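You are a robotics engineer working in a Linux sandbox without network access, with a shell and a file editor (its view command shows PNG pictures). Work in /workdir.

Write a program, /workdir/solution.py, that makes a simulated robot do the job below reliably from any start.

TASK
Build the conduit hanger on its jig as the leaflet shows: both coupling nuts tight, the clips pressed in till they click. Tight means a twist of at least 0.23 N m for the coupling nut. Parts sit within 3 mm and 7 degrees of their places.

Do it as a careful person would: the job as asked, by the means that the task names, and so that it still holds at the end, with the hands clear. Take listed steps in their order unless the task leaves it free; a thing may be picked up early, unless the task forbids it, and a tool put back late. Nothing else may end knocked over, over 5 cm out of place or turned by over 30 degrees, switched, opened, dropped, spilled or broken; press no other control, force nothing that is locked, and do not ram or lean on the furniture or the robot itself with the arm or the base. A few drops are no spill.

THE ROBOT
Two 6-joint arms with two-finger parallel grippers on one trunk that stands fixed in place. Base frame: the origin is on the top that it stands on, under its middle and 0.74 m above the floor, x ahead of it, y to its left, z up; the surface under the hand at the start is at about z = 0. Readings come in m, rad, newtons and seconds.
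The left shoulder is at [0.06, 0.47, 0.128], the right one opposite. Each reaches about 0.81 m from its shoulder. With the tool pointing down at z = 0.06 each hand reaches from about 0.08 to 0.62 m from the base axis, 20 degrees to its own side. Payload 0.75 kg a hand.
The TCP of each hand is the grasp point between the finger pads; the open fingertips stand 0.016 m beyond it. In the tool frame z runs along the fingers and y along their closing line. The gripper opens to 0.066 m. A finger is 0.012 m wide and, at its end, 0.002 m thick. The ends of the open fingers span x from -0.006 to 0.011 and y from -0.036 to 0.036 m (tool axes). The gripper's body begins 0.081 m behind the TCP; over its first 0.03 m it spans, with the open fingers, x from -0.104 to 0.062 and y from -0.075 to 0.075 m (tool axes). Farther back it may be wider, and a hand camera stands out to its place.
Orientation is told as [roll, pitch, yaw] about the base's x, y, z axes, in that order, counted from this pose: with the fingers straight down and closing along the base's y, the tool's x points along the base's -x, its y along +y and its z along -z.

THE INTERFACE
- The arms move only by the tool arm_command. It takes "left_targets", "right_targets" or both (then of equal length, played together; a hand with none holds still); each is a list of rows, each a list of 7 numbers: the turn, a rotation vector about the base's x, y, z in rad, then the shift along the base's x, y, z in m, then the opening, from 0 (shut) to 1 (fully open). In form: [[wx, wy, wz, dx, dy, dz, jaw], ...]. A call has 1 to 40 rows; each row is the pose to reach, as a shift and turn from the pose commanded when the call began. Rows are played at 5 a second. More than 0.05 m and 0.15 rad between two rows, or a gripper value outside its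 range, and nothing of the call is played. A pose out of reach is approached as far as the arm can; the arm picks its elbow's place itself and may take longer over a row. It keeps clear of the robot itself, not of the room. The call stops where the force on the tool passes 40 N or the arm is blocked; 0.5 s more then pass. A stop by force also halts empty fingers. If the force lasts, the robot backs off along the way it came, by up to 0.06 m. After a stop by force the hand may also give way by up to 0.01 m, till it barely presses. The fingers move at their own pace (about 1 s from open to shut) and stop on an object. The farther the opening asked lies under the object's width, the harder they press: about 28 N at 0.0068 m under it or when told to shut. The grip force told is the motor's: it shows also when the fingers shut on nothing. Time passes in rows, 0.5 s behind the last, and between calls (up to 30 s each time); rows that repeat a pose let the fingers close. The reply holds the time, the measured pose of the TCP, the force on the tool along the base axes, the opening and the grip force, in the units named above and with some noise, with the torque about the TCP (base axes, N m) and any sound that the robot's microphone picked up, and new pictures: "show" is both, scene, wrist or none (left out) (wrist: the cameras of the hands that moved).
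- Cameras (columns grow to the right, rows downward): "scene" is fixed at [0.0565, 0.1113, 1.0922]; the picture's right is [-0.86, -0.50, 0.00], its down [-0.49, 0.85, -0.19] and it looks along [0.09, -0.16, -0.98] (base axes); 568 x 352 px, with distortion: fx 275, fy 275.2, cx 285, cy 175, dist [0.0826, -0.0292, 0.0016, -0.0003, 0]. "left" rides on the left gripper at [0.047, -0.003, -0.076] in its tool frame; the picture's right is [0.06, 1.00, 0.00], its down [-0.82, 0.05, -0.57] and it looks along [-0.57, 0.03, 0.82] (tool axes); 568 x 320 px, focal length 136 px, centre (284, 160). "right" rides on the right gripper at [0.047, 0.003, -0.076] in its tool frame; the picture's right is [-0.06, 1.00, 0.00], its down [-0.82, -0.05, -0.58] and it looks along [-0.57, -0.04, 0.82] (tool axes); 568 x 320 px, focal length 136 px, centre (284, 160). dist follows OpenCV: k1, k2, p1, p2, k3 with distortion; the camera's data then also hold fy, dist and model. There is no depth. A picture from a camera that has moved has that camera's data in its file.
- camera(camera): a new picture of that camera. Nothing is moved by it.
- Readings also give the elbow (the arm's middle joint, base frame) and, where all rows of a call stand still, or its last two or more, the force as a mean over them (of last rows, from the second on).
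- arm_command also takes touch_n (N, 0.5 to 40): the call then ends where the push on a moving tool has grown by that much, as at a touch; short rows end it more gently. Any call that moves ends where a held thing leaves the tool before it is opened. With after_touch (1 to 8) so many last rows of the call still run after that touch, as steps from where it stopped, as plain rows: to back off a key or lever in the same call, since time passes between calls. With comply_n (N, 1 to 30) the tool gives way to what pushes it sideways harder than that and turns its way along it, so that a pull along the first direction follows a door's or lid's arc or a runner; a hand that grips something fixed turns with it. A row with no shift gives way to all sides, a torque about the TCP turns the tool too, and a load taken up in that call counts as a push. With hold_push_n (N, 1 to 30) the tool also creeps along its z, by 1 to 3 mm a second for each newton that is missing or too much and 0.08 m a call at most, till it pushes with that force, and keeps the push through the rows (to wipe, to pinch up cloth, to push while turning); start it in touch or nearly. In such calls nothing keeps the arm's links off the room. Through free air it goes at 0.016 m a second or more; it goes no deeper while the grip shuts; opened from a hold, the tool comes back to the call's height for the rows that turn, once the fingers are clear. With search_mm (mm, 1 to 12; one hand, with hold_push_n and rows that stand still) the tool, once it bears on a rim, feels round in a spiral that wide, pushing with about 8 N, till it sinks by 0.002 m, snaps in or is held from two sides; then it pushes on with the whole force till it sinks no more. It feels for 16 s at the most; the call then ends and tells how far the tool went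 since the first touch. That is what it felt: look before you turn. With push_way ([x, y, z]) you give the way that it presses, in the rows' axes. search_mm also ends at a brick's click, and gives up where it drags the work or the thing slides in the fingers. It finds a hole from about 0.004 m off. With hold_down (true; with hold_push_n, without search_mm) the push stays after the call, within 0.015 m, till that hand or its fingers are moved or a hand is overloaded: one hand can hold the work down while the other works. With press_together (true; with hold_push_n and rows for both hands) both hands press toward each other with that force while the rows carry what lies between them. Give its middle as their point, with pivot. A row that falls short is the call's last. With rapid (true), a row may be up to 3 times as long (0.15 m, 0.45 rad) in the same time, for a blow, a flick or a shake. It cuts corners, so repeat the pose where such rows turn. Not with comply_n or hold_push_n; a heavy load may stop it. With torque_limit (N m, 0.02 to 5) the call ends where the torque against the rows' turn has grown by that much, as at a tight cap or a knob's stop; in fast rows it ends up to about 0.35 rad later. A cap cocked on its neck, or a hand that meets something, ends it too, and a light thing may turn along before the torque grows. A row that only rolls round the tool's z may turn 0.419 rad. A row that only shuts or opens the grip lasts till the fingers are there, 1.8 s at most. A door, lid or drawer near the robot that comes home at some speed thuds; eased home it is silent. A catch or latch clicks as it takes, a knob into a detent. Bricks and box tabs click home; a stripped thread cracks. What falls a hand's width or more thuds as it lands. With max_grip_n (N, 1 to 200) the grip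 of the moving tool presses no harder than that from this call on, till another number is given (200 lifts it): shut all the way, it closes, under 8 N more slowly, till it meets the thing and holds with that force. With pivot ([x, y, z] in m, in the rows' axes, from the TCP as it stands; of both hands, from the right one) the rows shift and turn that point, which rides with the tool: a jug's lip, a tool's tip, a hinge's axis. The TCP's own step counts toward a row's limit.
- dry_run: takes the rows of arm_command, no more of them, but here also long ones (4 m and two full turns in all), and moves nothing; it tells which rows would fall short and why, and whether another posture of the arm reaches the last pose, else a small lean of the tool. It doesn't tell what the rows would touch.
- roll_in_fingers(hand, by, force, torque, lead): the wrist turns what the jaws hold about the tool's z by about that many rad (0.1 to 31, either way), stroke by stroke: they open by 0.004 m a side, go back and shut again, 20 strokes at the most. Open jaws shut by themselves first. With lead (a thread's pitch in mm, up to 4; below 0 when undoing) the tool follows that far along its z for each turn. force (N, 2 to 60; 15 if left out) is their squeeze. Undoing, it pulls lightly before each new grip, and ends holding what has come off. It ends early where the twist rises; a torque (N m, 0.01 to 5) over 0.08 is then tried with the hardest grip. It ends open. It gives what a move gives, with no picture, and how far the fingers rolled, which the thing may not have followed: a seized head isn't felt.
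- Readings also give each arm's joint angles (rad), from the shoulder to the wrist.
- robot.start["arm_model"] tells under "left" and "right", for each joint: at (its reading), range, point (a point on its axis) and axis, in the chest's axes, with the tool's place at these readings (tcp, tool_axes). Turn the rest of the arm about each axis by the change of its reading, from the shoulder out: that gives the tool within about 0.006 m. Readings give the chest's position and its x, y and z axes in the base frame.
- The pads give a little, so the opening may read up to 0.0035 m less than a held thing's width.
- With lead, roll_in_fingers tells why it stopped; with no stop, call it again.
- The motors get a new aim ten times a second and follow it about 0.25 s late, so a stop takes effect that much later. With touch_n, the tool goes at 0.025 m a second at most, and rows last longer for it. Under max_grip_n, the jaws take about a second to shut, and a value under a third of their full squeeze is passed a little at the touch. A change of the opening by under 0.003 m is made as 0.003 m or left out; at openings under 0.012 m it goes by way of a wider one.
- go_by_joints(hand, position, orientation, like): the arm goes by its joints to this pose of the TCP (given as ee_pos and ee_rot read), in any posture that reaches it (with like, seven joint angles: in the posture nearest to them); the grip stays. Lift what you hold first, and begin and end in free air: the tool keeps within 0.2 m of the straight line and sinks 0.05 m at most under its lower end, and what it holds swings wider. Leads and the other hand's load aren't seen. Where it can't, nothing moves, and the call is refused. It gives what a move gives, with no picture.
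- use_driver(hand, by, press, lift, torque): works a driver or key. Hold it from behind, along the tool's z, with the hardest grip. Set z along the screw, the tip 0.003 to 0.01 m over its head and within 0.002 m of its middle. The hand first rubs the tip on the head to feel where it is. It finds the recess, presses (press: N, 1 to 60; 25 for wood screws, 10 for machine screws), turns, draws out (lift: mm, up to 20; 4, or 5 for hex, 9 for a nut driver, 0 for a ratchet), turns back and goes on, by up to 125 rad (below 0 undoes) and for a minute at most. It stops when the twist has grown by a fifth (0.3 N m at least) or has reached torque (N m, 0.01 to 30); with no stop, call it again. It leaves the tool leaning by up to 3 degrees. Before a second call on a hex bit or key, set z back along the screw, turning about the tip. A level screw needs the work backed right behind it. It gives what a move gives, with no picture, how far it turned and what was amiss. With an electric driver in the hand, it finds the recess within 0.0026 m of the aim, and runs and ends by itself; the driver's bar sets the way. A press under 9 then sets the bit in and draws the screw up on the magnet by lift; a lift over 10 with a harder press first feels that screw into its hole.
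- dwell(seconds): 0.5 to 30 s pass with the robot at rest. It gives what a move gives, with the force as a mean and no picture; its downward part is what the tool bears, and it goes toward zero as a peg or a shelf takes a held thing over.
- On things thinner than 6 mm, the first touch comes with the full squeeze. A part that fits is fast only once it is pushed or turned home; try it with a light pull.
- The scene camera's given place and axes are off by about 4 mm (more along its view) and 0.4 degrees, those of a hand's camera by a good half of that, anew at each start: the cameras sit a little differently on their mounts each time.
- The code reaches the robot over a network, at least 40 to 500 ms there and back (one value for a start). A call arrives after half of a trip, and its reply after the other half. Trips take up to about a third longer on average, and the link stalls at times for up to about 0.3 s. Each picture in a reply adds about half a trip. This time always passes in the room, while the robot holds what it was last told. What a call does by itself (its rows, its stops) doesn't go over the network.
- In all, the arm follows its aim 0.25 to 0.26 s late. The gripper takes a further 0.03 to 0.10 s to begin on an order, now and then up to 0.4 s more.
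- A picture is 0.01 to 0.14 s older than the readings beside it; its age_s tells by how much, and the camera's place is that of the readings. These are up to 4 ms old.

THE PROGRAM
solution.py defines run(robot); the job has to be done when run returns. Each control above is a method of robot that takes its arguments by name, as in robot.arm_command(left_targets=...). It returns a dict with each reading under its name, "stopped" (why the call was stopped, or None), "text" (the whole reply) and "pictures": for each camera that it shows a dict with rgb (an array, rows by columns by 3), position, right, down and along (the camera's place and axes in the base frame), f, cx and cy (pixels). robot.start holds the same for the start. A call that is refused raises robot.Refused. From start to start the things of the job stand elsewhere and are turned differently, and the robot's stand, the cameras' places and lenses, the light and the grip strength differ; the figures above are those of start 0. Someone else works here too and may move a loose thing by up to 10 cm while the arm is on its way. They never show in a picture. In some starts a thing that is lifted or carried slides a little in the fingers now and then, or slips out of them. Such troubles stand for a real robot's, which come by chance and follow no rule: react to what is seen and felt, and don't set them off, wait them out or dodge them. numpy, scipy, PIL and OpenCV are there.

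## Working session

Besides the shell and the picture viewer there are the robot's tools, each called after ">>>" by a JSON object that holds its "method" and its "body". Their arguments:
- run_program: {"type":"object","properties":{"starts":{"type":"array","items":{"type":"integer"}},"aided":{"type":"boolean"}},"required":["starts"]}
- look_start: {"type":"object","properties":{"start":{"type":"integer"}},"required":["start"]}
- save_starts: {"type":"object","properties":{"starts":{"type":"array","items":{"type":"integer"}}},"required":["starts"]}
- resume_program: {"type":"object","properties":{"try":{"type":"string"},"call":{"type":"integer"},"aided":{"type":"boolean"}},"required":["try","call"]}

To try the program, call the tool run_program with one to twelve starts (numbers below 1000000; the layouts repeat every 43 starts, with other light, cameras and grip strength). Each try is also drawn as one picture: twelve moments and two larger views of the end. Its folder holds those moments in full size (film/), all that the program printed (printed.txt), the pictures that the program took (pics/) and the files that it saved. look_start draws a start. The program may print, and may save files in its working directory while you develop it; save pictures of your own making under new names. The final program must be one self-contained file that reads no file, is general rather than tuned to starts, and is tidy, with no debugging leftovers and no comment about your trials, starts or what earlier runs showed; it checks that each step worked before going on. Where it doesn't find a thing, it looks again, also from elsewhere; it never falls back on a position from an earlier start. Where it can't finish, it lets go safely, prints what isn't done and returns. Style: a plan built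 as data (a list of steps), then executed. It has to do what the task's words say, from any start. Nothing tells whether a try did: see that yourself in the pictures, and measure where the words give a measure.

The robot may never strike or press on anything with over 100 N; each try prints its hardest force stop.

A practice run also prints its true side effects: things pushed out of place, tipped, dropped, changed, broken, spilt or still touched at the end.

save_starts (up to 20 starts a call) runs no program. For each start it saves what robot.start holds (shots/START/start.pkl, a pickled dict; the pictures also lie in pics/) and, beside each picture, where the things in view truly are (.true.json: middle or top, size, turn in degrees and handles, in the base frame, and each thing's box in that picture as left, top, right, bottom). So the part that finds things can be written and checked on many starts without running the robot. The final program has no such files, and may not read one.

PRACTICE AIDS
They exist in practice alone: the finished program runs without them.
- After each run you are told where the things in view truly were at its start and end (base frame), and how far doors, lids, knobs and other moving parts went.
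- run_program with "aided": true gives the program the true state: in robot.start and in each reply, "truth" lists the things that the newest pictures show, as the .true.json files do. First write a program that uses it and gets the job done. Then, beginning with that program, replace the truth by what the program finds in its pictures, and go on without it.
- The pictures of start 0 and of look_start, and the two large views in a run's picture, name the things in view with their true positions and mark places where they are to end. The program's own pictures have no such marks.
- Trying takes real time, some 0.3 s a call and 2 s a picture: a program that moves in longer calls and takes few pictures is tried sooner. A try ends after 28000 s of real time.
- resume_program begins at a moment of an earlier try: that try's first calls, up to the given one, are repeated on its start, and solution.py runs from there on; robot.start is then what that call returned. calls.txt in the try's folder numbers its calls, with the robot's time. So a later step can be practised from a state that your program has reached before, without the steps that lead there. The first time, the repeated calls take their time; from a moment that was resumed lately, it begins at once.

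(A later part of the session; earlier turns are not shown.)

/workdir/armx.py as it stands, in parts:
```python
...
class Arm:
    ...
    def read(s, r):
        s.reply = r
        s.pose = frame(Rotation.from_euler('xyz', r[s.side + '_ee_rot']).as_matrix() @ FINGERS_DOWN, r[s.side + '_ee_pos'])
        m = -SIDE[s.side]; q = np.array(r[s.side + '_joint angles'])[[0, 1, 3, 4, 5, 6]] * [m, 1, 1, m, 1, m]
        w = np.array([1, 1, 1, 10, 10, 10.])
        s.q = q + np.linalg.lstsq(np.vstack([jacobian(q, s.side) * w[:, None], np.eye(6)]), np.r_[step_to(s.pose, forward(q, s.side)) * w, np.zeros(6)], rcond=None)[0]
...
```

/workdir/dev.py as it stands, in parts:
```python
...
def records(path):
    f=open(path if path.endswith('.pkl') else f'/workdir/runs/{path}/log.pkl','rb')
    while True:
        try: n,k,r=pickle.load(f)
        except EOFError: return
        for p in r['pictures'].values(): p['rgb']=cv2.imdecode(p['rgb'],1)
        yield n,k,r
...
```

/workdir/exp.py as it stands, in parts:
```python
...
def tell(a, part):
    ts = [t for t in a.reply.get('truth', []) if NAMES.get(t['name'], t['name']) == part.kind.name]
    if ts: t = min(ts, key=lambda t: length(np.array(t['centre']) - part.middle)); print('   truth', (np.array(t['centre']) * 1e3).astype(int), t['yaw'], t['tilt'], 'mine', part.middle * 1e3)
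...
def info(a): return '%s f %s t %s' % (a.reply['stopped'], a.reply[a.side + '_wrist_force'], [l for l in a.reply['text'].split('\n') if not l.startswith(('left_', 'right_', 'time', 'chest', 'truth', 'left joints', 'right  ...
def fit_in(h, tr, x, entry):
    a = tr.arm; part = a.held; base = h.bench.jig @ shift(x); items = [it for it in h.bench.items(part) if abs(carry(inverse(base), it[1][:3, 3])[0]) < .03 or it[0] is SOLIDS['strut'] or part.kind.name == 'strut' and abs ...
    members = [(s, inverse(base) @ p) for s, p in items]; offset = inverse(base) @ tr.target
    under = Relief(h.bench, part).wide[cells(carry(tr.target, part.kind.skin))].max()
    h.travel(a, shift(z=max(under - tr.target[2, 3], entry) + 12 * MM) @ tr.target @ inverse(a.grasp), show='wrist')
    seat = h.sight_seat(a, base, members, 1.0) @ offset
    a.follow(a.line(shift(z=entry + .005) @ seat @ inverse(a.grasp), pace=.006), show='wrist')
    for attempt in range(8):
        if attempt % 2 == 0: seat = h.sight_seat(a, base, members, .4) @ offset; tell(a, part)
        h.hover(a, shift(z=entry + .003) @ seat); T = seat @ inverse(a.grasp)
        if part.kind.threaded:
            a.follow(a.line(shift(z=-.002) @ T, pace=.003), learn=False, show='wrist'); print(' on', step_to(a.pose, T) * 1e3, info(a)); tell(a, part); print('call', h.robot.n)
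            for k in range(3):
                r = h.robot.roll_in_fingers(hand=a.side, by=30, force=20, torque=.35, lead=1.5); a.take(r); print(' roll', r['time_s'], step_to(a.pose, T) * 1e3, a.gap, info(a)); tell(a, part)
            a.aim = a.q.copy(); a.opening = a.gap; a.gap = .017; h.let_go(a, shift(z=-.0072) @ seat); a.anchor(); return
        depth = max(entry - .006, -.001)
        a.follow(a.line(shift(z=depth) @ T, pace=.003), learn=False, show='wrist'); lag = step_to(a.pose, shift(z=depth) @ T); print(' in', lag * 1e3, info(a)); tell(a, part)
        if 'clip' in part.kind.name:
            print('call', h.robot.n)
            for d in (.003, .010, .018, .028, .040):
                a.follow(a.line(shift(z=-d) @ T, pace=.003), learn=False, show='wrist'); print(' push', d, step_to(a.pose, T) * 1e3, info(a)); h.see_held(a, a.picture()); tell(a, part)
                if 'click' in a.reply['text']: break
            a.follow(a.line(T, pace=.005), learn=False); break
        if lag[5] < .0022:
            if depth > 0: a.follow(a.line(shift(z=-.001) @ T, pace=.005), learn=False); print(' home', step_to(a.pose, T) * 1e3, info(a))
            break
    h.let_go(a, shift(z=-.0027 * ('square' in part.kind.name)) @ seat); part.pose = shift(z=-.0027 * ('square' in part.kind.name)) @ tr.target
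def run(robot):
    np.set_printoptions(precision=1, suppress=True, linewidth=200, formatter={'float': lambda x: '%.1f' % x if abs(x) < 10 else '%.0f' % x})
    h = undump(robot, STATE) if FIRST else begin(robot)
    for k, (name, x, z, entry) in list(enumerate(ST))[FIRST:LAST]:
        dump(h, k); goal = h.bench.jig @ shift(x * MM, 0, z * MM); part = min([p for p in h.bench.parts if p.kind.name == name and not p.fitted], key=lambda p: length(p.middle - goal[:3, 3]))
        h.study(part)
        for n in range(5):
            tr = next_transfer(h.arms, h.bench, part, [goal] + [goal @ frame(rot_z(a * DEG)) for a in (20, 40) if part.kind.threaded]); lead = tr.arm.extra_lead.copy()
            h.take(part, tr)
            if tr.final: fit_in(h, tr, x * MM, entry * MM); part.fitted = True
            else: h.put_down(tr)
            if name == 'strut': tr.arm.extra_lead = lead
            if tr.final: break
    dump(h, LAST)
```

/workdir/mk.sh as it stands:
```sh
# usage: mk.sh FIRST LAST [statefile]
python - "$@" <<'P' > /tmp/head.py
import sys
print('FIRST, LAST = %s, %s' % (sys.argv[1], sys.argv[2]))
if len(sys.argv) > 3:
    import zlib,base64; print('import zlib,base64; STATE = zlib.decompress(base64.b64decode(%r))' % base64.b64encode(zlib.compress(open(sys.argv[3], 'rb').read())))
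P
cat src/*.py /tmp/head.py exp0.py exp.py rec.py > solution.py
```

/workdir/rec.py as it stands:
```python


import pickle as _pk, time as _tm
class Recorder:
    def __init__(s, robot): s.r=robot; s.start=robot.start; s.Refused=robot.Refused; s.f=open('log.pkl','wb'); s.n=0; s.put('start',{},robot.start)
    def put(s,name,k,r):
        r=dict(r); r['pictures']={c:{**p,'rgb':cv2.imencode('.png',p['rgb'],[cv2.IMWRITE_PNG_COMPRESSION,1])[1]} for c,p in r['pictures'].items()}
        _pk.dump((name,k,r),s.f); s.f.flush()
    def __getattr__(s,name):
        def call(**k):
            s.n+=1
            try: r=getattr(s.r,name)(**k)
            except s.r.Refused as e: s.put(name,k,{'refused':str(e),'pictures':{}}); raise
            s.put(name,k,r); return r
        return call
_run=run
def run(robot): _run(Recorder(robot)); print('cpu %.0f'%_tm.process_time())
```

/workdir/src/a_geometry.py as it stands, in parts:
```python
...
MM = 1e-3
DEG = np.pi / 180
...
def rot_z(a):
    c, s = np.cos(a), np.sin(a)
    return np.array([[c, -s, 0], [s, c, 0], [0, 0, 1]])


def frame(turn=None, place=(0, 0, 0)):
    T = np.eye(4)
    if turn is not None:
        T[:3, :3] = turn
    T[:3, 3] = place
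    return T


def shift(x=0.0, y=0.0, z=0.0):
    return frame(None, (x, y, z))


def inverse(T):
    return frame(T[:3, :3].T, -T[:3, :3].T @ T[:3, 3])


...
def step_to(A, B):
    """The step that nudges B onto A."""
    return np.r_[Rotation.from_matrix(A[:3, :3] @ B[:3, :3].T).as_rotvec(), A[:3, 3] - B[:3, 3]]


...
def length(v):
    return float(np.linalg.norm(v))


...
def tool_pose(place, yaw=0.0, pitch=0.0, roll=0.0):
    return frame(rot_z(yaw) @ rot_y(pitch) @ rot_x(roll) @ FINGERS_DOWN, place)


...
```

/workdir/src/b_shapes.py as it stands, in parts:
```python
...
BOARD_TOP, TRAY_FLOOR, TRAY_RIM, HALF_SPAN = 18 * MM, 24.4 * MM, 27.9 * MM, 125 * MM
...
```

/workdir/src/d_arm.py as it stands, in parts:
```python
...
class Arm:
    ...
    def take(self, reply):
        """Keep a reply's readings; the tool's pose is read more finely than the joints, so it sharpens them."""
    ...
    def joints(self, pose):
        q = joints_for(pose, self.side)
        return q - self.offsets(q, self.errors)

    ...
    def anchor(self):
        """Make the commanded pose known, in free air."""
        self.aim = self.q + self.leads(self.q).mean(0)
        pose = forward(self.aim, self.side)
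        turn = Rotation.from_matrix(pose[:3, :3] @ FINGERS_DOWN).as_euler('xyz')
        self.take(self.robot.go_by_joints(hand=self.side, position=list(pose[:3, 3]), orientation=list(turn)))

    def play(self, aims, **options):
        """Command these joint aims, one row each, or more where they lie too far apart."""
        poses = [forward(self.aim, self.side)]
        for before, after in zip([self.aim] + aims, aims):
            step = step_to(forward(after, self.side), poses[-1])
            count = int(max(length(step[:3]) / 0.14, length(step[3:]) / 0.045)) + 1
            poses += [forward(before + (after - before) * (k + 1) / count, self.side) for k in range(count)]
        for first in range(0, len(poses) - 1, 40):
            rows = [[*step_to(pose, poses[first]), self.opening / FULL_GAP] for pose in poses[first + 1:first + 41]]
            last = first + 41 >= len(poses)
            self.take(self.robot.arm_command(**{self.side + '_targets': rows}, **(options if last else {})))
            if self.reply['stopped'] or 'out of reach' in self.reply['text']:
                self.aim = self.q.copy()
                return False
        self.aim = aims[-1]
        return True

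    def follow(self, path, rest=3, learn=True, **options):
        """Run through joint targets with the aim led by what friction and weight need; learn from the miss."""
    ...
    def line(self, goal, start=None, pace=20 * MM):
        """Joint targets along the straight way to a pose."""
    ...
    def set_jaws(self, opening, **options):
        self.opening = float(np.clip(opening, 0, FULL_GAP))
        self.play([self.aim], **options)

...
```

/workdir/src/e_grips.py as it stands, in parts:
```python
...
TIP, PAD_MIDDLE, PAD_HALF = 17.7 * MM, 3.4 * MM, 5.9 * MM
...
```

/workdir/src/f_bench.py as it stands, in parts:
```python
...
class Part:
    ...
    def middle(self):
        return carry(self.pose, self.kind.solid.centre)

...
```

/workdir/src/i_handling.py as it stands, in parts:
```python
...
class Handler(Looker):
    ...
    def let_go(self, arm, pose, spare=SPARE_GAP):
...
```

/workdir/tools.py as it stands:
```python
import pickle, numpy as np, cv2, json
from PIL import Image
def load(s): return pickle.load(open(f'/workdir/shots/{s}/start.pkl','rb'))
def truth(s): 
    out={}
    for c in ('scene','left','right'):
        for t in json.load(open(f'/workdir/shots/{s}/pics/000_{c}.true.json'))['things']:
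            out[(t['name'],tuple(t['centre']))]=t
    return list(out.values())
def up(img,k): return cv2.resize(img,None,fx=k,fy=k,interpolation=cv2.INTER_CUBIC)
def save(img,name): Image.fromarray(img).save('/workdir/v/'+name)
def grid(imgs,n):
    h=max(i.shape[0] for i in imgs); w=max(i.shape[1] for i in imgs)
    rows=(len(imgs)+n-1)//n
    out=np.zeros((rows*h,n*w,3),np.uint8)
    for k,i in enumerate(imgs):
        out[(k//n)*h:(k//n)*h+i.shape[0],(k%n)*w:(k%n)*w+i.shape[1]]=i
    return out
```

```bash
cd /workdir; cut -c1-330 runs/018_start0/printed.txt | head -100
```

```text
== step 4 call 0 cpu 2
study strut 0 0.70 0.66 0.67 [1.5 5.7 -0.2 -0.1 0.0 0.0] -0.44565584880885556
 take left pitch -30 w 41 0.82 [-5.8 0.4 -1.1 0.4 -0.5 0.8] miss [0.2 -0.6 0.4] gap 40.9
  held 0.62 726 [-3.1 5.3 -4.1 0.7 0.2 -0.7] seat 0.49 89 [1.9 0.3 -0.0 -0.0]
  held 0.69 733 [0.6 -6.1 0.4 -0.8 -0.0 0.2] seat 0.37 120 [1.2 -0.2 0.2 -0.0]
   truth [279  51  61] -90.0 0 mine [128 85 11]
   hover [0.4 2.6 -1.1 -0.6 -0.5 0.7]
   hover [-0.8 2.9 0.9 0.1 -0.4 0.8]
 in [-1.2 -3.2 -4.5 0.4 -0.1 0.6] None f [1.7, -0.7, -0.9] t []
   truth [280  50  52] -90.0 1 mine [128 85 11]
 home [-1.4 -3.3 -5.6 0.1 -1.1 0.5] None f [0.0, 0.5, 1.0] t []
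 left 0.79 [-0.9 -0.5 -4.4 0.3 -1.2 0.5]
   truth [280  49  41] -90.0 0 mine [276 46 41]
== step 5 call 15 cpu 12
study saddle washer 0 0.84 0.61 0.63 [8.8 -11 1.9 0.1 0.1 0.0] 0.38931223368756424
 take left pitch 0 w 52 0.64 [-0.1 0.3 -3.4 -0.1 -0.0 -0.3] miss [-0.2 -0.1 -0.2] gap 51.8
  held 0.64 200 [-0.2 -6.1 2.8 -0.1 -0.0 -0.3] seat 0.66 406 [-1.8 0.4 -0.6 0.4]
  held 0.60 199 [-0.0 0.3 0.5 0.0 0.0 -0.0] seat 0.62 454 [-1.1 0.4 -0.3 0.4]
   truth [281 175  69] 90.0 0 mine [393 120 8.1]
   hover [1.2 4.6 0.9 -0.6 -0.3 0.0]
 in [3.9 -0.7 -2.2 -0.2 -0.5 0.1] None f [0.7, -0.8, -0.2] t []
   truth [280 174  58] 90.0 1 mine [393 120 8.1]
 home [2.0 -2.1 -1.8 0.0 -0.5 -0.1] None f [-0.2, -1.7, 8.5] t []
 left 0.65 [-0.1 -0.1 1.9 0.1 -0.8 -0.1]
   truth [281 174  49] 90.0 0 mine [278 170 49]
== step 6 call 28 cpu 22
study saddle washer 0 0.88 0.76 0.76 [3.8 -1.3 0.2 0.0 0.0 0.0] 0.6617602988566262
 take left pitch 15 w 52 0.51 [0.5 -0.3 -8.3 -0.7 -0.2 -0.5] miss [-0.2 0.3 0.1] gap 51.8
  held 0.69 202 [0.2 0.1 -4.8 0.2 -0.0 -0.0] seat 0.72 286 [-1.2 0.1 -0.6 0.2]
  held 0.58 199 [-0.1 0.5 -0.2 -0.0 0.0 0.0] seat 0.71 248 [-0.3 -0.0 -0.4 0.2]
   truth [281 174  49] 90.0 0 mine [262 327 8.1]
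   hover [-5.6 -2.6 3.8 1.2 -0.8 2.2]
   hover [-1.3 -0.7 -2.0 -1.0 -0.8 2.4]
   hover [0.8 -1.2 3.4 -0.1 -0.1 -0.8]
 in [-0.1 -0.9 -0.3 -0.0 0.1 1.4] None f [0.4, -0.3, 0.0] t []
   truth [281 174  49] 90.0 0 mine [262 327 8.1]
 home [-2.9 -3.0 0.2 0.4 -0.5 1.6] None f [1.0, -2.2, -0.2] t []
 left 0.78 [0.4 -0.2 0.0 0.5 -0.7 -0.0]
   truth [280 -76  49] 90.0 0 mine [274 -80 49]
== step 7 call 44 cpu 30
study coupling nut 1 0.39 0.45 0.43 [-6.3 15 -0.1 -0.1 -0.0 0.1] 8.837413257559444
 take right pitch 53 w 20 0.54 [-0.4 -0.0 0.3 -1.9 2.6 0.5] miss [0.6 0.1 0.1] gap 18.5
  held 0.47 86 [1.2 19 0.4 0.2 -0.1 -1.6]  left 0.53 [0.3 0.5 -10 0.6 0.5 0.0]
   truth [410  56  15] -90.0 0 mine [403 51 15]
 take left pitch -0 w 17 0.54 [0.3 -0.1 -8.5 2.0 -2.2 0.1] miss [0.6 -0.1 0.6] gap 16.1
  held 0.64 75 [1.9 3.8 -1.3 -0.4 0.1 -1.0] seat 0.48 840 [-3.1 0.7 -0.9 0.1]
  held 0.64 73 [0.1 -0.5 -0.2 0.0 -0.0 -0.1] seat 0.47 836 [-3.4 0.5 -1.0 0.3]
   truth [281 174  88] -30.0 0 mine [406 49 15]
   hover [-1.7 2.0 4.8 -0.6 -0.4 -1.1]
   hover [2.7 2.4 1.0 -0.5 0.5 -0.5]
   hover [2.9 1.9 1.4 0.0 0.7 -0.2]
   hover [1.7 -0.8 -3.2 -0.1 0.5 -0.7]
 on [2.6 2.6 -1.5 0.7 -0.3 0.8] None f [-1.1, 1.3, 15.5] t []
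   truth [281 174  80] -31.0 1 mine [406 49 15]
call 68
 roll 534.9 [1.4 -19 2827 0.2 0.3 -1.6] 0.0658 None f [-0.8, -0.2, -0.6] t ['fingers rolled: 16.057', 'strokes: 6']
   truth [280 175  77] 133.0 0 mine [406 49 15]
 roll 603.9 [0.4 -24 2893 0.2 0.8 -4.2] 0.0262 None f [-0.8, 1.0, -0.6] t ['fingers rolled: 18.85', 'strokes: 7']
   truth [280 175  72] 137.0 0 mine [406 49 15]
 roll 634.2 [1.0 33 -1610 2.7 0.9 -1.5] 0.0465 the twist at the wrist rose to the torque asked for f [-0.6, 1.1, 0.0] t ['fingers rolled: 2.077', 'strokes: 3', 'stopped: the twist at the wrist rose to the torque asked for']
   truth [280 175  72] 121.0 0 mine [406 49 15]
 left 0.32 [0.1 -0.4 -5.9 -0.6 0.4 0.0]
   truth [280 175  72] 121.0 0 mine [278 169 72]
== step 8 call 74 cpu 35
study coupling nut 1 0.49 0.54 0.51 [-6.7 5.5 3.8 0.0 -0.1 0.1] 9.297549104714632
 take right pitch -37 w 20 0.39 [-0.3 -0.1 9.3 0.0 -0.9 -0.0] miss [-0.3 0.7 -0.4] gap 18.5
  held 0.51 77 [-1.9 -1.6 2.8 -0.9 -0.1 -0.8]  left 0.50 [-0.0 0.0 -23 0.1 0.7 0.0]
 take right pitch -0 w 17 0.69 [0.3 -0.3 8.9 -0.4 0.1 0.1] miss [-0.4 0.3 -0.6] gap 16.1
  held 0.67 76 [-1.4 11 0.1 0.3 -0.1 0.3] seat 0.46 863 [-3.3 -0.4 -0.7 0.2]
  held 0.68 74 [-0.3 1.6 0.1 0.0 -0.0 0.0] seat 0.47 837 [-2.9 -0.1 -0.7 0.4]
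   truth [280 -74  86] 30.0 180 mine [260 -424 15]
   hover [2.1 5.1 -3.6 -0.0 -0.3 0.4]
 on [5.1 -5.3 0.1 0.6 0.4 1.2] None f [-0.6, 0.9, 12.3] t []
   truth [280 -75  80] 30.0 180 mine [260 -424 15]
call 93
 roll 767.1 [-1.6 1.6 -109 2.3 3.3 19] 0.0 the grip shut on nothing f [0.7, 0.0, 0.7] t ['fingers rolled: 6.859', 'strokes: 4', 'stopped: the grip shut on nothing']
   truth [280 -75  79] -29.0 180 mine [260 -424 15]
 roll 769.5 [-2.2 1.8 -109 2.3 3.3 18] 0.0 the jaws are shut, and hold nothing f [-0.4, -0.6, 0.5] t ['fingers rolled: 0.0', 'strokes: 0', 'stopped: the jaws are shut, and hold nothing']
   truth [280 -75  79] -29.0 180 mine [260 -424 15]
 roll 771.8 [-2.5 2.0 -109 2.2 3.3 18] 0.0 the jaws are shut, and hold nothing f [0.8, -0.5, 1.3] t ['fingers rolled: 0.0', 'strokes: 0', 'stopped: the jaws are shut, and hold nothing']
   truth [280 -75  79] -29.0 180 mine [260 -424 15]
 left 0.47 [-0.4 0.4 -4.6 2.5 -0.5 0.2]
   truth [280 -75  79] -29.0 180 mine [274 -80 72]
== step 9 call 99 cpu 41
study small clip 1 0.71 0.40 0.42 [23 113 1.9 -1.0 0.3 -1.4] 11.950957901277427
 take right pitch -15 w 31 0.39 [0.6 0.6 8.5 -1.1 0.4 -0.1] miss [0.6 -0.4 0.9] gap 29.7
  held 0.29 177 [0.2 55 -2.0 0.4 0.0 -0.5]  left 0.37 [0.7 -0.0 -8.5 -0.3 -2.4 -0.0]
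   truth [406   3  11] -179.0 90 mine [400 -0.0 11]
 take left pitch 45 w 31 0.54 [0.2 0.3 -25 0.5 -1.4 0.0] miss [-0.4 -0.3 0.6] gap 30.1
  held 0.56 147 [1.1 5.3 -0.8 0.1 -0.0 1.0] seat 0.47 255 [-1.8 -0.3 -0.4 0.2]
  held 0.58 141 [0.1 -3.7 -0.1 -0.1 0.0 -0.0] seat 0.40 316 [-0.8 -0.4 -0.4 0.4]
   truth [281 124  75] -90.0 1 mine [401 -3.7 11]
   hover [4.2 -2.7 1.0 -0.1 -0.5 0.3]
 in [-1.3 5.4 1.0 -0.3 -0.2 -2.3] None f [-2.5, 1.1, 1.0] t []
   truth [280 125  63] -90.0 2 mine [401 -3.7 11]
call 118
 push 0.003 [-3.9 7.2 -2.7 -0.2 -0.1 -0.0] None f [1.5, 1.4, 7.8] t []
  held 0.58 148 [0.1 -7.1 0.6 -0.2 -0.0 0.2]    truth [280 125  62] -90.0 2 mine [401 -3.7 11]
 push 0.01 [-10 5.8 -4.7 -0.2 -1.0 -0.5] None f [1.5, 1.5, 17.1] t []
  held 0.65 126 [2.2 -3.9 1.8 -0.2 -0.1 0.2]    truth [280 124  62] -90.0 1 mine [401 -3.7 11]
```

View /workdir/runs/018_start0/film.png

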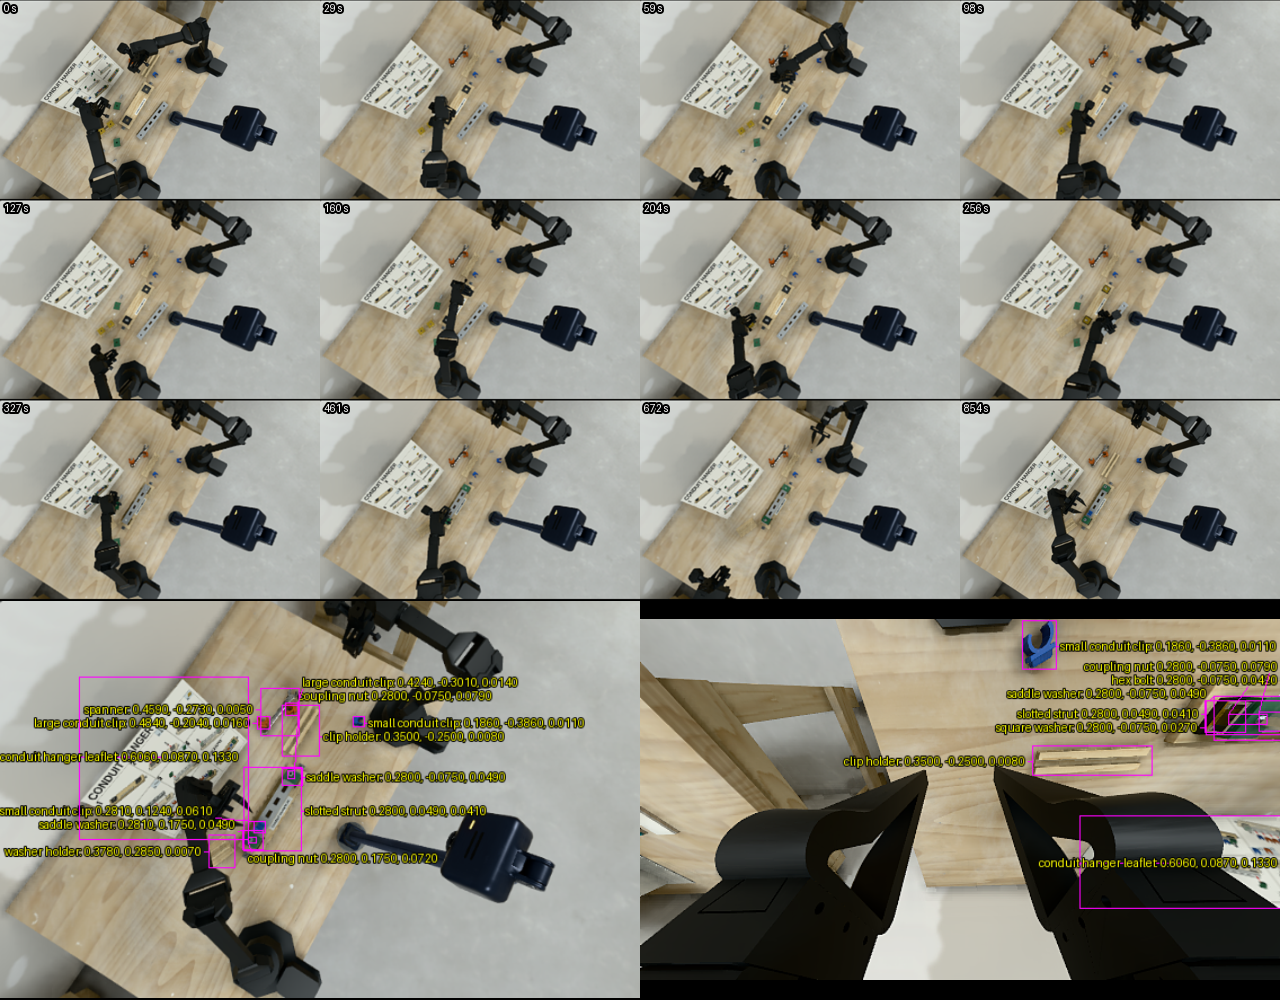

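```bash
cd /workdir; sed -n '160,192p' runs/018_start0/calls.txt | cut -c1-150; python - <<'E'
s=open('src/d_arm.py').read()
s=s.replace('''            count = int(max(length(step[:3]) / 0.14, length(step[3:]) / 0.045)) + 1
''','''            widest = 0.14 if abs(after - before)[:5].any() else 0.4
            count = int(max(length(step[:3]) / widest, length(step[3:]) / 0.045)) + 1
''')
open('src/d_arm.py','w').write(s)
s=open('exp.py').read()
a=s.index("            a.follow(a.line(shift(z=-.002) @ T, pace=.003)"); b=s.index("        depth = max(entry")
s=s[:a]+'''            a.follow(a.line(shift(z=.0005) @ T, pace=.003), learn=False, show='wrist'); print(' on', step_to(a.pose, T) * 1e3, info(a)); tell(a, part); print('call', h.robot.n, a.q)
            def roll(angle, pace, **k):
                n = int(abs(angle) / pace) + 1; aims = [a.aim + np.r_[np.zeros(5), angle * (i + 1) / n] for i in range(n)]; ok = a.play(aims + aims[-1:] * 2, **k)
                print(' roll', '%.2f' % angle, a.reply['time_s'], ok, 'q5 %.3f lag %.3f' % (a.q[5], aims[-1][5] - a.q[5]), step_to(a.pose, T)[3:] * 1e3, 'gap %.1f' % (a.gap * 1e3), a.reply[a.side + '_wrist_torque'], info(a)); return ok
            for k in range(10):
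                ok = roll(np.pi * 5 / 3, .3, torque_limit=.15, show='wrist'); tell(a, part)
                if not ok: break
                a.set_jaws(.030); roll(-np.pi * 5 / 3, .39); T = shift(z=-.00125) @ T; P = a.pose; P[:3, 3] = T[:3, 3]; a.follow(a.line(P), learn=False); a.set_jaws(0)
            print('call', h.robot.n); r = h.robot.dwell(seconds=1); a.take(r); print('dwell', step_to(a.pose, T)[3:] * 1e3, a.q[5], a.reply[a.side + '_wrist_torque'], info(a))
            for k in range(8): roll(.03, .03)
            a.gap = .017; h.let_go(a, shift(z=-.0072) @ seat); a.anchor(); return
'''+s[b:]
s=s.replace('''    members = [(s, inverse(base) @ p) for s, p in items]; offset''','''    if part.kind.threaded: tr.target = tr.target @ frame(rot_z((a.joints(tr.target @ inverse(a.grasp))[5] + 2.65) * np.sign(tr.target[2, 2])))
    members = [(s, inverse(base) @ p) for s, p in items]; offset''')
open('exp.py','w').write(s)
E
sh mk.sh 8 9 runs/018_start0/state8.pkl
```

```text
160 603.9 s roll_in_fingers
161 634.2 s roll_in_fingers
162 635.5 s arm_command
163 637.7 s arm_command
164 639.1 s go_by_joints
165 643.0 s arm_command
166 645.4 s arm_command
167 649.2 s arm_command
168 654.6 s arm_command
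169 657.2 s arm_command
170 658.6 s arm_command
171 660.1 s arm_command
172 666.1 s arm_command
173 668.9 s arm_command
174 670.1 s arm_command
175 672.4 s arm_command
176 681.6 s arm_command
177 684.2 s arm_command
178 685.6 s arm_command
179 687.1 s arm_command
180 692.7 s arm_command
181 694.9 s arm_command
182 697.5 s arm_command
183 699.8 s arm_command
184 767.1 s roll_in_fingers
185 769.5 s roll_in_fingers
186 771.8 s roll_in_fingers
187 773.2 s arm_command
188 775.5 s arm_command
189 776.8 s go_by_joints
190 779.5 s arm_command
191 782.7 s arm_command
192 789.1 s arm_command
```

>>> {"method": "resume_program", "body": {"try": "018_start0", "call": 164, "aided": true}}

```text
start 0: the program ran to its end; ended at 809 s after 65 calls; force stops 0; side effects: none; picture: runs/019_start0/film.png
truly, at the start (base frame, m): slotted strut middle [0.131, 0.088, 0.011], turned -98.0 degrees; hex bolt middle [0.309, 0.42, 0.024], turned 68.0 degrees; square washer middle [0.391, 0.319, 0.017], turned -112.0 degrees; saddle washer middle [0.262, 0.332, 0.008], turned 40.0 degrees; hex bolt middle [0.211, 0.431, 0.024], turned 157.0 degrees; square washer middle [0.364, 0.252, 0.017], turned -112.0 degrees; saddle washer middle [0.396, 0.126, 0.008], turned -161.0 degrees; coupling nut middle [0.269, -0.42, 0.009], turned -135.0 degrees; coupling nut middle [0.407, 0.057, 0.009], turned -84.0 degrees; small conduit clip middle [0.186, -0.386, 0.011], turned -65.0 degrees; large conduit clip middle [0.424, -0.301, 0.014], turned 132.0 degrees; large conduit clip middle [0.484, -0.204, 0.016], turned 31.0 degrees; small conduit clip middle [0.283, -0.204, 0.011], turned -102.0 degrees; washer holder middle [0.378, 0.286, 0.007], turned -112.0 degrees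; clip holder middle [0.35, -0.25, 0.008], turned -90.0 degrees; conduit hanger leaflet middle [0.606, 0.087, 0.133], turned -93.0 degrees
truly, at the end (base frame, m): slotted strut middle [0.28, 0.05, 0.041], turned -90.0 degrees; square washer middle [0.28, -0.075, 0.027], turned 180.0 degrees; saddle washer middle [0.28, -0.075, 0.049], turned 90.0 degrees; hex bolt middle [0.28, -0.075, 0.042], turned -96.0 degrees; square washer middle [0.28, 0.175, 0.027], turned 180.0 degrees; saddle washer middle [0.281, 0.175, 0.049], turned 90.0 degrees; coupling nut middle [0.28, -0.075, 0.072], turned -90.0 degrees; coupling nut middle [0.28, 0.175, 0.072], turned 122.0 degrees; small conduit clip middle [0.186, -0.386, 0.011], turned -65.0 degrees; large conduit clip middle [0.424, -0.301, 0.014], turned 132.0 degrees; large conduit clip middle [0.484, -0.204, 0.016], turned 31.0 degrees; small conduit clip middle [0.283, -0.204, 0.011], turned -102.0 degrees; clip holder middle [0.35, -0.25, 0.008], turned -90.0 degrees; spanner middle [0.459, -0.273, 0.005], turned -94.0 degrees; washer holder middle [0.378, 0.285, 0.007], turned -112.0 degrees; conduit hanger leaflet middle [0.606, 0.087, 0.133], turned -93.0 degrees
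6 True q5 -2.641 lag -0.010 [0.4 -1.6 0.4] gap 30.1 [0.04, 0.05, 0.0] None f [0.7, 2.4, -0.5] t []
 roll 5.24 750.5 True q5 2.594 lag 0.004 [0.2 0.1 -0.5] gap 16.1 [-0.19, 0.01, 0.05] None f [-0.7, -3.8, 0.6] t []
   truth [280 -74  76] 3.0 179 mine [259 -426 15]
 roll -5.24 756.0 True q5 -2.632 lag -0.006 [-0.2 1.5 -0.2] gap 30.1 [0.0, -0.06, -0.02] None f [-1.0, -1.5, -0.2] t []
 roll 5.24 763.9 True q5 2.592 lag 0.007 [-0.6 -0.8 -0.7] gap 16.1 [0.03, -0.07, 0.03] None f [1.7, 4.0, -0.9] t []
   truth [280 -75  76] 63.0 180 mine [259 -426 15]
 roll -5.24 769.3 True q5 -2.635 lag -0.003 [0.0 -1.3 0.5] gap 30.1 [-0.13, 0.07, 0.02] None f [2.4, 3.7, 0.7] t []
 roll 5.24 777.1 True q5 2.599 lag 0.004 [0.2 0.3 -0.4] gap 16.1 [-0.24, 0.11, 0.06] None f [-0.5, -3.1, 1.4] t []
   truth [281 -75  73] 122.0 179 mine [259 -426 15]
 roll -5.24 782.5 True q5 -2.627 lag -0.005 [0.0 2.1 -0.5] gap 30.1 [-0.03, 0.08, -0.06] None f [0.3, -0.6, 0.3] t []
 roll 5.24 789.2 False q5 0.992 lag 1.611 [-0.3 -0.8 -1.1] gap 16.4 [-0.14, 0.05, -0.33] stopped in row 14 (right hand): the torque grew by the amount asked; the commanded pose is now the measured one f [2.0, 2.8, 0.1] t ['stopped in row 14 (right hand): the torque grew by the amount asked; the commanded pose is now the measured one']
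   truth [280 -75  73] -89.0 180 mine [259 -426 15]
call 53
dwell [-0.4 -1.1 -1.1] 0.9774885284322502 [0.04, 0.05, -0.14] None f [0.8, 3.0, 0.3] t []
 roll 0.03 792.8 True q5 0.981 lag 0.041 [-0.5 -1.2 -1.2] gap 16.1 [0.16, -0.05, -0.02] None f [0.3, -0.5, -0.1] t []
 roll 0.03 794.5 True q5 1.009 lag 0.042 [-0.5 -1.2 -1.1] gap 16.1 [0.18, -0.05, 0.11] None f [-2.4, -2.1, 0.2] t []
 roll 0.03 796.1 True q5 1.030 lag 0.051 [-0.6 -1.2 -1.1] gap 16.1 [0.19, -0.03, 0.18] None f [-0.9, -2.2, -0.2] t []
 roll 0.03 797.8 True q5 1.059 lag 0.053 [-0.8 -1.3 -1.1] gap 16.1 [0.23, -0.05, 0.18] None f [-1.1, -1.5, 0.5] t []
 roll 0.03 799.4 True q5 1.079 lag 0.063 [-0.7 -1.3 -1.1] gap 16.1 [0.01, -0.03, 0.27] None f [-1.2, -1.5, -0.2] t []
 roll 0.03 801.0 True q5 1.113 lag 0.059 [-0.9 -1.1 -1.4] gap 16.1 [-0.01, -0.02, 0.32] None f [-1.0, -0.9, -1.5] t []
 roll 0.03 802.7 True q5 1.139 lag 0.063 [-0.9 -1.1 -1.4] gap 16.4 [0.04, 0.01, 0.36] None f [-0.4, -1.8, 0.5] t []
 roll 0.03 804.3 True q5 1.175 lag 0.056 [-1.1 -1.0 -1.5] gap 16.4 [0.0, -0.02, 0.31] None f [-0.2, -1.1, -0.4] t []
 left 0.32 [-0.6 0.3 63 0.4 -2.0 0.0]
   truth [280 -75  72] -90.0 180 mine [274 -79 72]
== step 9 call 65 cpu 10
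cpu 10
```

```bash
cd /workdir; cut -c1-200 runs/019_start0/printed.txt | head -32; python - <<'E'
from dev import *
for i,(n,k,r) in enumerate(records('019_start0')):
    if i in (53,): print(r['text'][:1500]); print(k['right_targets'][:3],len(k['right_targets']))
E
```

```text
== step 8 call 0 cpu 3
study coupling nut 1 0.48 0.51 0.55 [-1.0 0.3 -0.6 0.0 0.0 0.2] 9.552226159633067
 take right pitch -37 w 20 0.41 [-0.1 -0.0 6.1 0.2 -0.6 -0.1] miss [0.4 0.9 -0.2] gap 18.5
  held 0.40 103 [-1.6 3.8 1.5 -0.8 -0.2 0.5]  left 0.46 [-0.0 0.2 -4.2 -0.6 0.1 -0.1]
 take right pitch 0 w 17 0.48 [0.2 -0.3 -1.1 -0.3 -1.1 -0.0] miss [0.1 -0.1 -0.1] gap 16.1
  held 0.65 75 [-0.5 1.2 0.5 -0.7 -0.1 -0.4] seat 0.63 763 [-1.6 -0.7 0.2 0.9]
  held 0.62 75 [-0.5 -4.9 0.2 -0.2 0.0 0.1] seat 0.64 759 [-1.5 -0.4 0.5 0.7]
   truth [279 -74  86] 123.0 179 mine [259 -426 15]
   hover [0.1 0.2 -2.7 0.9 -0.0 1.3]
   hover [-1.4 1.0 0.1 -1.1 -0.6 -0.8]
   hover [2.7 0.7 -0.8 0.2 0.7 1.7]
   hover [2.4 0.9 -0.6 -0.3 -0.1 -0.9]
 on [-2.4 -0.9 0.8 0.0 -0.3 1.0] None f [0.1, 0.1, 8.8] t []
   truth [280 -75  80] 123.0 180 mine [259 -426 15]
call 22 [1.1 0.4 1.5 0.0 1.2 -2.6]
 roll 5.24 710.3 True q5 2.576 lag 0.006 [-0.4 -0.1 -0.1] gap 16.1 [0.02, 0.0, 0.06] None f [0.1, 0.3, 6.4] t []
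   truth [280 -75  79] -177.0 180 mine [259 -426 15]
 roll -5.24 715.9 True q5 -2.650 lag -0.003 [-0.0 -1.6 -2.1] gap 30.1 [0.13, -0.03, -0.01] None f [-1.8, -3.2, 0.6] t []
 roll 5.24 723.8 True q5 2.580 lag 0.008 [0.1 -0.3 -1.2] gap 16.1 [0.01, -0.04, 0.06] None f [-3.4, -5.0, -0.5] t []
   truth [280 -74  78] -116.0 180 mine [259 -426 15]
 roll -5.24 729.2 True q5 -2.645 lag -0.003 [-0.2 1.1 -0.5] gap 30.1 [0.04, -0.06, -0.01] None f [-1.5, -1.4, -0.2] t []
 roll 5.24 737.1 True q5 2.580 lag 0.005 [-0.2 -0.7 -0.3] gap 16.1 [0.15, 0.01, 0.05] None f [1.1, 2.3, -0.8] t []
   truth [280 -74  78] -57.0 179 mine [259 -426 15]
 roll -5.24 742.6 True q5 -2.641 lag -0.010 [0.4 -1.6 0.4] gap 30.1 [0.04, 0.05, 0.0] None f [0.7, 2.4, -0.5] t []
 roll 5.24 750.5 True q5 2.594 lag 0.004 [0.2 0.1 -0.5] gap 16.1 [-0.19, 0.01, 0.05] None f [-0.7, -3.8, 0.6] t []
   truth [280 -74  76] 3.0 179 mine [259 -426 15]
 roll -5.24 756.0 True q5 -2.632 lag -0.006 [-0.2 1.5 -0.2] gap 30.1 [0.0, -0.06, -0.02] None f [-1.0, -1.5, -0.2] t []
 roll 5.24 763.9 True q5 2.592 lag 0.007 [-0.6 -0.8 -0.7] gap 16.1 [0.03, -0.07, 0.03] None f [1.7, 4.0, -0.9] t []
   truth [280 -75  76] 63.0 180 mine [259 -426 15]
 roll -5.24 769.3 True q5 -2.635 lag -0.003 [0.0 -1.3 0.5] gap 30.1 [-0.13, 0.07, 0.02] None f [2.4, 3.7, 0.7] t []
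 roll 5.24 777.1 True q5 2.599 lag 0.004 [0.2 0.3 -0.4] gap 16.1 [-0.24, 0.11, 0.06] None f [-0.5, -3.1, 1.4] t []
   truth [281 -75  73] 122.0 179 mine [259 -426 15]
time_s: 789.2
left_ee_pos: [0.2635, 0.5053, 0.2195]
left_ee_rot: [0.011, 0.005, -0.014]
left_wrist_force: [-0.3, 0.8, 0.5]
left_wrist_torque: [0.01, -0.01, 0.02]
left_finger_gap: 0.0315
left_gripper_force: 0.0
left_joint angles: [-0.161, -0.504, 0.0, 2.075, -0.012, 1.574, -0.175]
left_elbow: [-0.0319, 0.4549, 0.419]
right_ee_pos: [0.2729, -0.0678, 0.0888]
right_ee_rot: [0.05, -0.007, 0.073]
right_wrist_force: [2.0, 2.8, 0.1]
right_wrist_torque: [-0.14, 0.05, -0.33]
right_finger_gap: 0.0164
right_gripper_force: 28.0
right_joint angles: [1.073, 0.365, 0.0, 1.543, 0.024, 1.189, 0.991]
right_elbow: [0.137, -0.327, 0.387]
right joints allow a turn about the tool's z of: [2.094, -4.014]
chest position: [-0.0, -0.0001, 0.1281]
chest axes: [[1.0, 0.0, 0.0], [0.0, 1.0, 0.0], [0.0, 0.0, 1.0]]
stopped in row 14 (right hand): the torque grew by the amount asked; the commanded pose is now the measured one
[[np.float64(0.006550288130650092), np.float64(0.02489860471146274), np.float64(-0.2897466188751482), np.float64(0.0), np.float64(0.0), np.float64(0.0), 0.0], [np.float64(0.013100576261300186), np.float64(0.04979720942292544), np.float64(-0.5794932377502957), np.float64(0.0), np.float64(0.0), np.float64(0.0), 0.0], [np.float64(0.01965086439195027), np.float64(0.07469581413438812), np.float64(-0.8692398566254435), np.float64(0.0), np.float64(0.0), np.float64(0.0), 0.0]] 20
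```

```bash
cd /workdir; cat > solution.py <<'E'
import numpy as np
from scipy.spatial.transform import Rotation
def run(robot):
    r=robot.start; z=Rotation.from_euler('xyz',r['right_ee_rot']).as_matrix()@[0,0,-1]
    def p(r,t=''):
        tr=[(x['name'][:3],x['yaw']) for x in r.get('truth',[]) if x['name'] in('coupling nut','hex bolt') and abs(x['centre'][1]+.075)<.01] if r['pictures'] else ''
        print(t,r['right_joint angles'][6],r['right_wrist_torque'][2],r['right_finger_gap'],r['right_gripper_force'],r['right_ee_pos'],tr,r['stopped'],[l for l in r['text'].split('\n') if 'heard' in l])
    for k in range(30):
        r=robot.arm_command(right_targets=[[*(z*.04),0,0,0,0]]*4,show='wrist' if k%3==2 else 'none'); p(r,k)
E
```

```text
(no output)
```

>>> {"method": "resume_program", "body": {"try": "019_start0", "call": 218, "aided": true}}

```text
start 0: the program ran to its end; ended at 842 s after 30 calls; force stops 0; side effects: ch nut0 is still touched; picture: runs/020_start0/film.png
truly, at the start (base frame, m): slotted strut middle [0.131, 0.088, 0.011], turned -98.0 degrees; hex bolt middle [0.309, 0.42, 0.024], turned 68.0 degrees; square washer middle [0.391, 0.319, 0.017], turned -112.0 degrees; saddle washer middle [0.262, 0.332, 0.008], turned 40.0 degrees; hex bolt middle [0.211, 0.431, 0.024], turned 157.0 degrees; square washer middle [0.364, 0.252, 0.017], turned -112.0 degrees; saddle washer middle [0.396, 0.126, 0.008], turned -161.0 degrees; coupling nut middle [0.269, -0.42, 0.009], turned -135.0 degrees; coupling nut middle [0.407, 0.057, 0.009], turned -84.0 degrees; small conduit clip middle [0.186, -0.386, 0.011], turned -65.0 degrees; large conduit clip middle [0.424, -0.301, 0.014], turned 132.0 degrees; large conduit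 clip middle [0.484, -0.204, 0.016], turned 31.0 degrees; small conduit clip middle [0.283, -0.204, 0.011], turned -102.0 degrees; washer holder middle [0.378, 0.286, 0.007], turned -112.0 degrees; clip holder middle [0.35, -0.25, 0.008], turned -90.0 degrees; conduit hanger leaflet middle [0.606, 0.087, 0.133], turned -93.0 degrees
truly, at the end (base frame, m): slotted strut middle [0.28, 0.05, 0.041], turned -90.0 degrees; saddle washer middle [0.279, -0.075, 0.05], turned 90.0 degrees; saddle washer middle [0.28, 0.175, 0.05], turned 90.0 degrees; coupling nut middle [0.279, -0.075, 0.073], turned -92.0 degrees; coupling nut middle [0.279, 0.175, 0.072], turned 122.0 degrees; small conduit clip middle [0.186, -0.386, 0.011], turned -65.0 degrees; large conduit clip middle [0.424, -0.301, 0.014], turned 132.0 degrees; large conduit clip middle [0.484, -0.204, 0.016], turned 31.0 degrees; small conduit clip middle [0.283, -0.204, 0.011], turned -102.0 degrees; clip holder middle [0.35, -0.25, 0.008], turned -90.0 degrees; spanner middle [0.459, -0.273, 0.005], turned -94.0 degrees; washer holder middle [0.378, 0.285, 0.007], turned -112.0 degrees; conduit hanger leaflet middle [0.606, 0.087, 0.133], turned -93.0 degrees
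0 0.988 0.03 0.0161 27.8 [0.2728, -0.068, 0.0882]  None []
1 1.025 0.1 0.0161 28.3 [0.2728, -0.068, 0.0883]  None []
2 1.056 0.23 0.0161 28.3 [0.2728, -0.0681, 0.0883] [('cou', -88.0)] None []
3 1.091 0.25 0.0161 27.6 [0.2726, -0.0681, 0.0883]  None []
4 1.129 0.36 0.0164 28.2 [0.2726, -0.0681, 0.0882]  None []
5 1.18 0.29 0.0164 28.0 [0.272, -0.068, 0.0886] [('cou', -90.0)] None []
6 1.216 0.33 0.0168 27.8 [0.2719, -0.0679, 0.0886]  None []
7 1.253 0.31 0.0168 28.4 [0.2718, -0.0678, 0.0886]  None []
8 1.3 0.26 0.0171 28.0 [0.2716, -0.0677, 0.0885] [('cou', -91.0)] None []
9 1.337 0.3 0.0171 28.0 [0.2714, -0.0676, 0.0885]  None []
10 1.381 0.27 0.0175 28.1 [0.2709, -0.0675, 0.0884]  None []
11 1.417 0.25 0.0175 27.9 [0.2707, -0.0673, 0.0884] [('cou', -92.0)] None []
12 1.463 0.19 0.0175 28.0 [0.2704, -0.0671, 0.0884]  None []
13 1.511 0.22 0.0178 27.9 [0.2699, -0.067, 0.0884]  None []
14 1.557 0.09 0.0171 28.2 [0.2693, -0.0664, 0.0883] [('cou', -92.0)] None []
15 1.595 0.14 0.0171 27.7 [0.2692, -0.066, 0.0883]  None []
16 1.637 0.05 0.0171 27.9 [0.2687, -0.0655, 0.0886]  None []
17 1.677 0.11 0.0168 28.0 [0.2684, -0.0651, 0.0886] [('cou', -92.0)] None []
18 1.726 -0.06 0.0164 28.5 [0.2681, -0.0645, 0.0886]  None []
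19 1.766 -0.03 0.0161 28.3 [0.2681, -0.0641, 0.0886]  None []
20 1.801 0.07 0.0157 28.0 [0.2679, -0.0637, 0.0886] [('cou', -92.0)] None []
21 1.84 0.12 0.0154 28.1 [0.2676, -0.0632, 0.0886]  None []
22 1.878 0.12 0.0154 27.8 [0.2675, -0.0627, 0.0886]  None []
23 1.922 0.16 0.015 28.1 [0.2673, -0.0625, 0.0886] [('cou', -92.0)] None []
24 1.951 0.18 0.015 27.9 [0.2673, -0.0622, 0.0886]  None []
25 1.995 0.21 0.015 28.1 [0.2669, -0.0614, 0.0887]  None []
26 2.046 0.07 0.0147 27.9 [0.2669, -0.0612, 0.0888] [('cou', -92.0)] None []
27 2.075 0.25 0.0147 28.1 [0.2667, -0.061, 0.0889]  None []
28 2.117 0.24 0.0147 28.1 [0.2665, -0.0608, 0.0891]  None []
29 2.152 0.19 0.0147 27.8 [0.2663, -0.0604, 0.0892] [('cou', -92.0)] None []
```

```bash
cd /workdir; cp exp.py exp_main.py; python - <<'E'
s=open('exp.py').read()
a=s.index("    for k, (name, x, z, entry) in list(")
s=s[:a]+'''    a = h.arms[1]; part = min([p for p in h.bench.parts if p.kind.name == 'coupling nut'], key=lambda p: p.middle[1]); base = h.bench.jig @ shift(HALF_SPAN); yaw = -90
    for off, low in ((0, 5), (3.4, 16), (3.4, 5), (6, 16), (1.7, 16)):
        T = frame(rot_z(yaw * DEG + np.pi / 2 + np.pi / 2), base[:3, 3]) @ tool_pose([0, 0, .0568 + low * MM + TIP], np.pi / 2) @ shift(-off * MM)
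        T = min([shift(*base[:3, 3]) @ frame(rot_z(k * np.pi / 3)) @ shift(*-base[:3, 3]) @ T for k in range(6)], key=lambda T: abs(a.joints(T)[5] - .9))
        a.opening = .032; a.follow(a.line(shift(z=.04) @ T)); a.follow(a.line(T)); a.follow(a.line(shift(z=.006) @ T) + a.line(T, shift(z=.006) @ T)); a.set_jaws(0); print('==', off, low, step_to(a.pose, T) * 1e3, a.gap); out = []; P = a.pose
        for k in range(11):
            a.play([a.aim + np.r_[np.zeros(5), .04]] * 4); out.append('%.2f/%.1f' % (a.reply['right_wrist_torque'][2], a.gap * 1e3))
            if 'heard' in a.reply['text']: print(info(a))
        print(*out, step_to(a.pose, P)[3:] * 1e3); a.set_jaws(.032); a.follow(a.line(shift(z=.04) @ a.pose), show='wrist'); tell(a, part)
        yaw = [t['yaw'] for t in a.reply['truth'] if t['name'] == 'coupling nut' and abs(t['centre'][1] + .075) < .01][0]
'''
open('exp.py','w').write(s)
E
sh mk.sh 9 9 runs/019_start0/state9.pkl; cp exp_main.py exp.py; python - <<'E'
from dev import *
for d in sorted(glob.glob('runs/*/log.pkl')):
    g=[max(r['left_gripper_force'],r['right_gripper_force']) for n,k,r in records(d) if 'left_gripper_force' in r]
    if max(g)>5: print(d,max(g))
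E
```

```text
Traceback (most recent call last):
  File "<stdin>", line 3, in <module>
  File "/workdir/dev.py", line 19, in records
    try: n,k,r=pickle.load(f)
         ^^^^^
ValueError: too many values to unpack (expected 3)
```

>>> {"method": "resume_program", "body": {"try": "019_start0", "call": 229, "aided": true}}

```text
start 0: the program ran to its end; ended at 956 s after 85 calls; force stops 0; side effects: none; picture: runs/021_start0/film.png
truly, at the start (base frame, m): slotted strut middle [0.131, 0.088, 0.011], turned -98.0 degrees; hex bolt middle [0.309, 0.42, 0.024], turned 68.0 degrees; square washer middle [0.391, 0.319, 0.017], turned -112.0 degrees; saddle washer middle [0.262, 0.332, 0.008], turned 40.0 degrees; hex bolt middle [0.211, 0.431, 0.024], turned 157.0 degrees; square washer middle [0.364, 0.252, 0.017], turned -112.0 degrees; saddle washer middle [0.396, 0.126, 0.008], turned -161.0 degrees; coupling nut middle [0.269, -0.42, 0.009], turned -135.0 degrees; coupling nut middle [0.407, 0.057, 0.009], turned -84.0 degrees; small conduit clip middle [0.186, -0.386, 0.011], turned -65.0 degrees; large conduit clip middle [0.424, -0.301, 0.014], turned 132.0 degrees; large conduit clip middle [0.484, -0.204, 0.016], turned 31.0 degrees; small conduit clip middle [0.283, -0.204, 0.011], turned -102.0 degrees; washer holder middle [0.378, 0.286, 0.007], turned -112.0 degrees; clip holder middle [0.35, -0.25, 0.008], turned -90.0 degrees; conduit hanger leaflet middle [0.606, 0.087, 0.133], turned -93.0 degrees
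truly, at the end (base frame, m): slotted strut middle [0.281, 0.05, 0.041], turned -90.0 degrees; saddle washer middle [0.281, -0.075, 0.049], turned 89.0 degrees; square washer middle [0.28, 0.175, 0.027], turned 180.0 degrees; saddle washer middle [0.281, 0.175, 0.049], turned 90.0 degrees; coupling nut middle [0.28, -0.075, 0.072], turned -118.0 degrees; coupling nut middle [0.28, 0.175, 0.072], turned 122.0 degrees; small conduit clip middle [0.186, -0.386, 0.011], turned -65.0 degrees; large conduit clip middle [0.424, -0.301, 0.014], turned 132.0 degrees; large conduit clip middle [0.484, -0.204, 0.016], turned 31.0 degrees; small conduit clip middle [0.283, -0.204, 0.011], turned -102.0 degrees; clip holder middle [0.35, -0.25, 0.008], turned -90.0 degrees; spanner middle [0.459, -0.273, 0.005], turned -94.0 degrees; washer holder middle [0.378, 0.285, 0.007], turned -112.0 degrees; conduit hanger leaflet middle [0.606, 0.087, 0.133], turned -93.0 degrees
== 0 5 [4.0 5.0 -0.2 -0.4 -0.1 -0.9] 0.0161
0.18/16.1 0.25/16.1 0.27/16.4 0.32/16.4 0.32/16.4 0.28/16.8 0.26/17.1 0.27/17.1 0.31/17.5 0.25/17.5 0.25/17.5 [-1.7 0.7 -0.4]
   truth [280 -75  72] -93.0 180 mine [274 -81 72]
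== 3.4 16 [-2.5 3.9 0.5 -0.9 -0.1 -1.6] 0.0164
0.22/16.1 0.33/16.4 0.40/16.4 0.39/16.8 0.32/17.1 0.34/17.1 0.32/17.5 0.31/17.8 0.28/17.8 0.31/18.2 0.27/18.2 [1.3 -1.6 -0.3]
   truth [280 -75  72] -97.0 180 mine [274 -81 72]
== 3.4 5 [-1.3 -0.4 -1.2 -0.3 -0.2 -4.5] 0.0161
0.28/16.1 0.35/16.4 0.19/16.4 0.24/16.4 0.24/16.4 0.30/16.4 0.25/16.4 0.34/16.4 0.32/16.4 0.34/16.4 0.35/16.4 [-0.1 -1.1 -0.0]
   truth [280 -75  72] -117.0 180 mine [274 -81 72]
== 6 16 [1.4 -0.0 4.1 0.2 -0.3 -0.7] 0.0161
0.22/16.1 0.34/16.1 0.38/16.4 0.36/16.4 0.33/16.8 0.35/17.1 0.32/17.1 0.29/17.5 0.31/17.5 0.23/17.8 0.27/17.8 [3.0 -1.6 -0.2]
   truth [280 -75  72] -118.0 180 mine [274 -81 72]
== 1.7 16 [-1.0 0.1 0.8 -0.4 -0.3 -0.6] 0.0161
0.34/16.1 0.39/16.4 0.45/16.8 0.37/16.8 0.42/17.1 0.39/17.5 0.39/17.8 0.35/17.8 0.37/18.2 0.32/18.2 0.28/18.2 [-0.9 -1.0 -0.3]
   truth [280 -75  72] -118.0 180 mine [274 -81 72]
cpu 3
```

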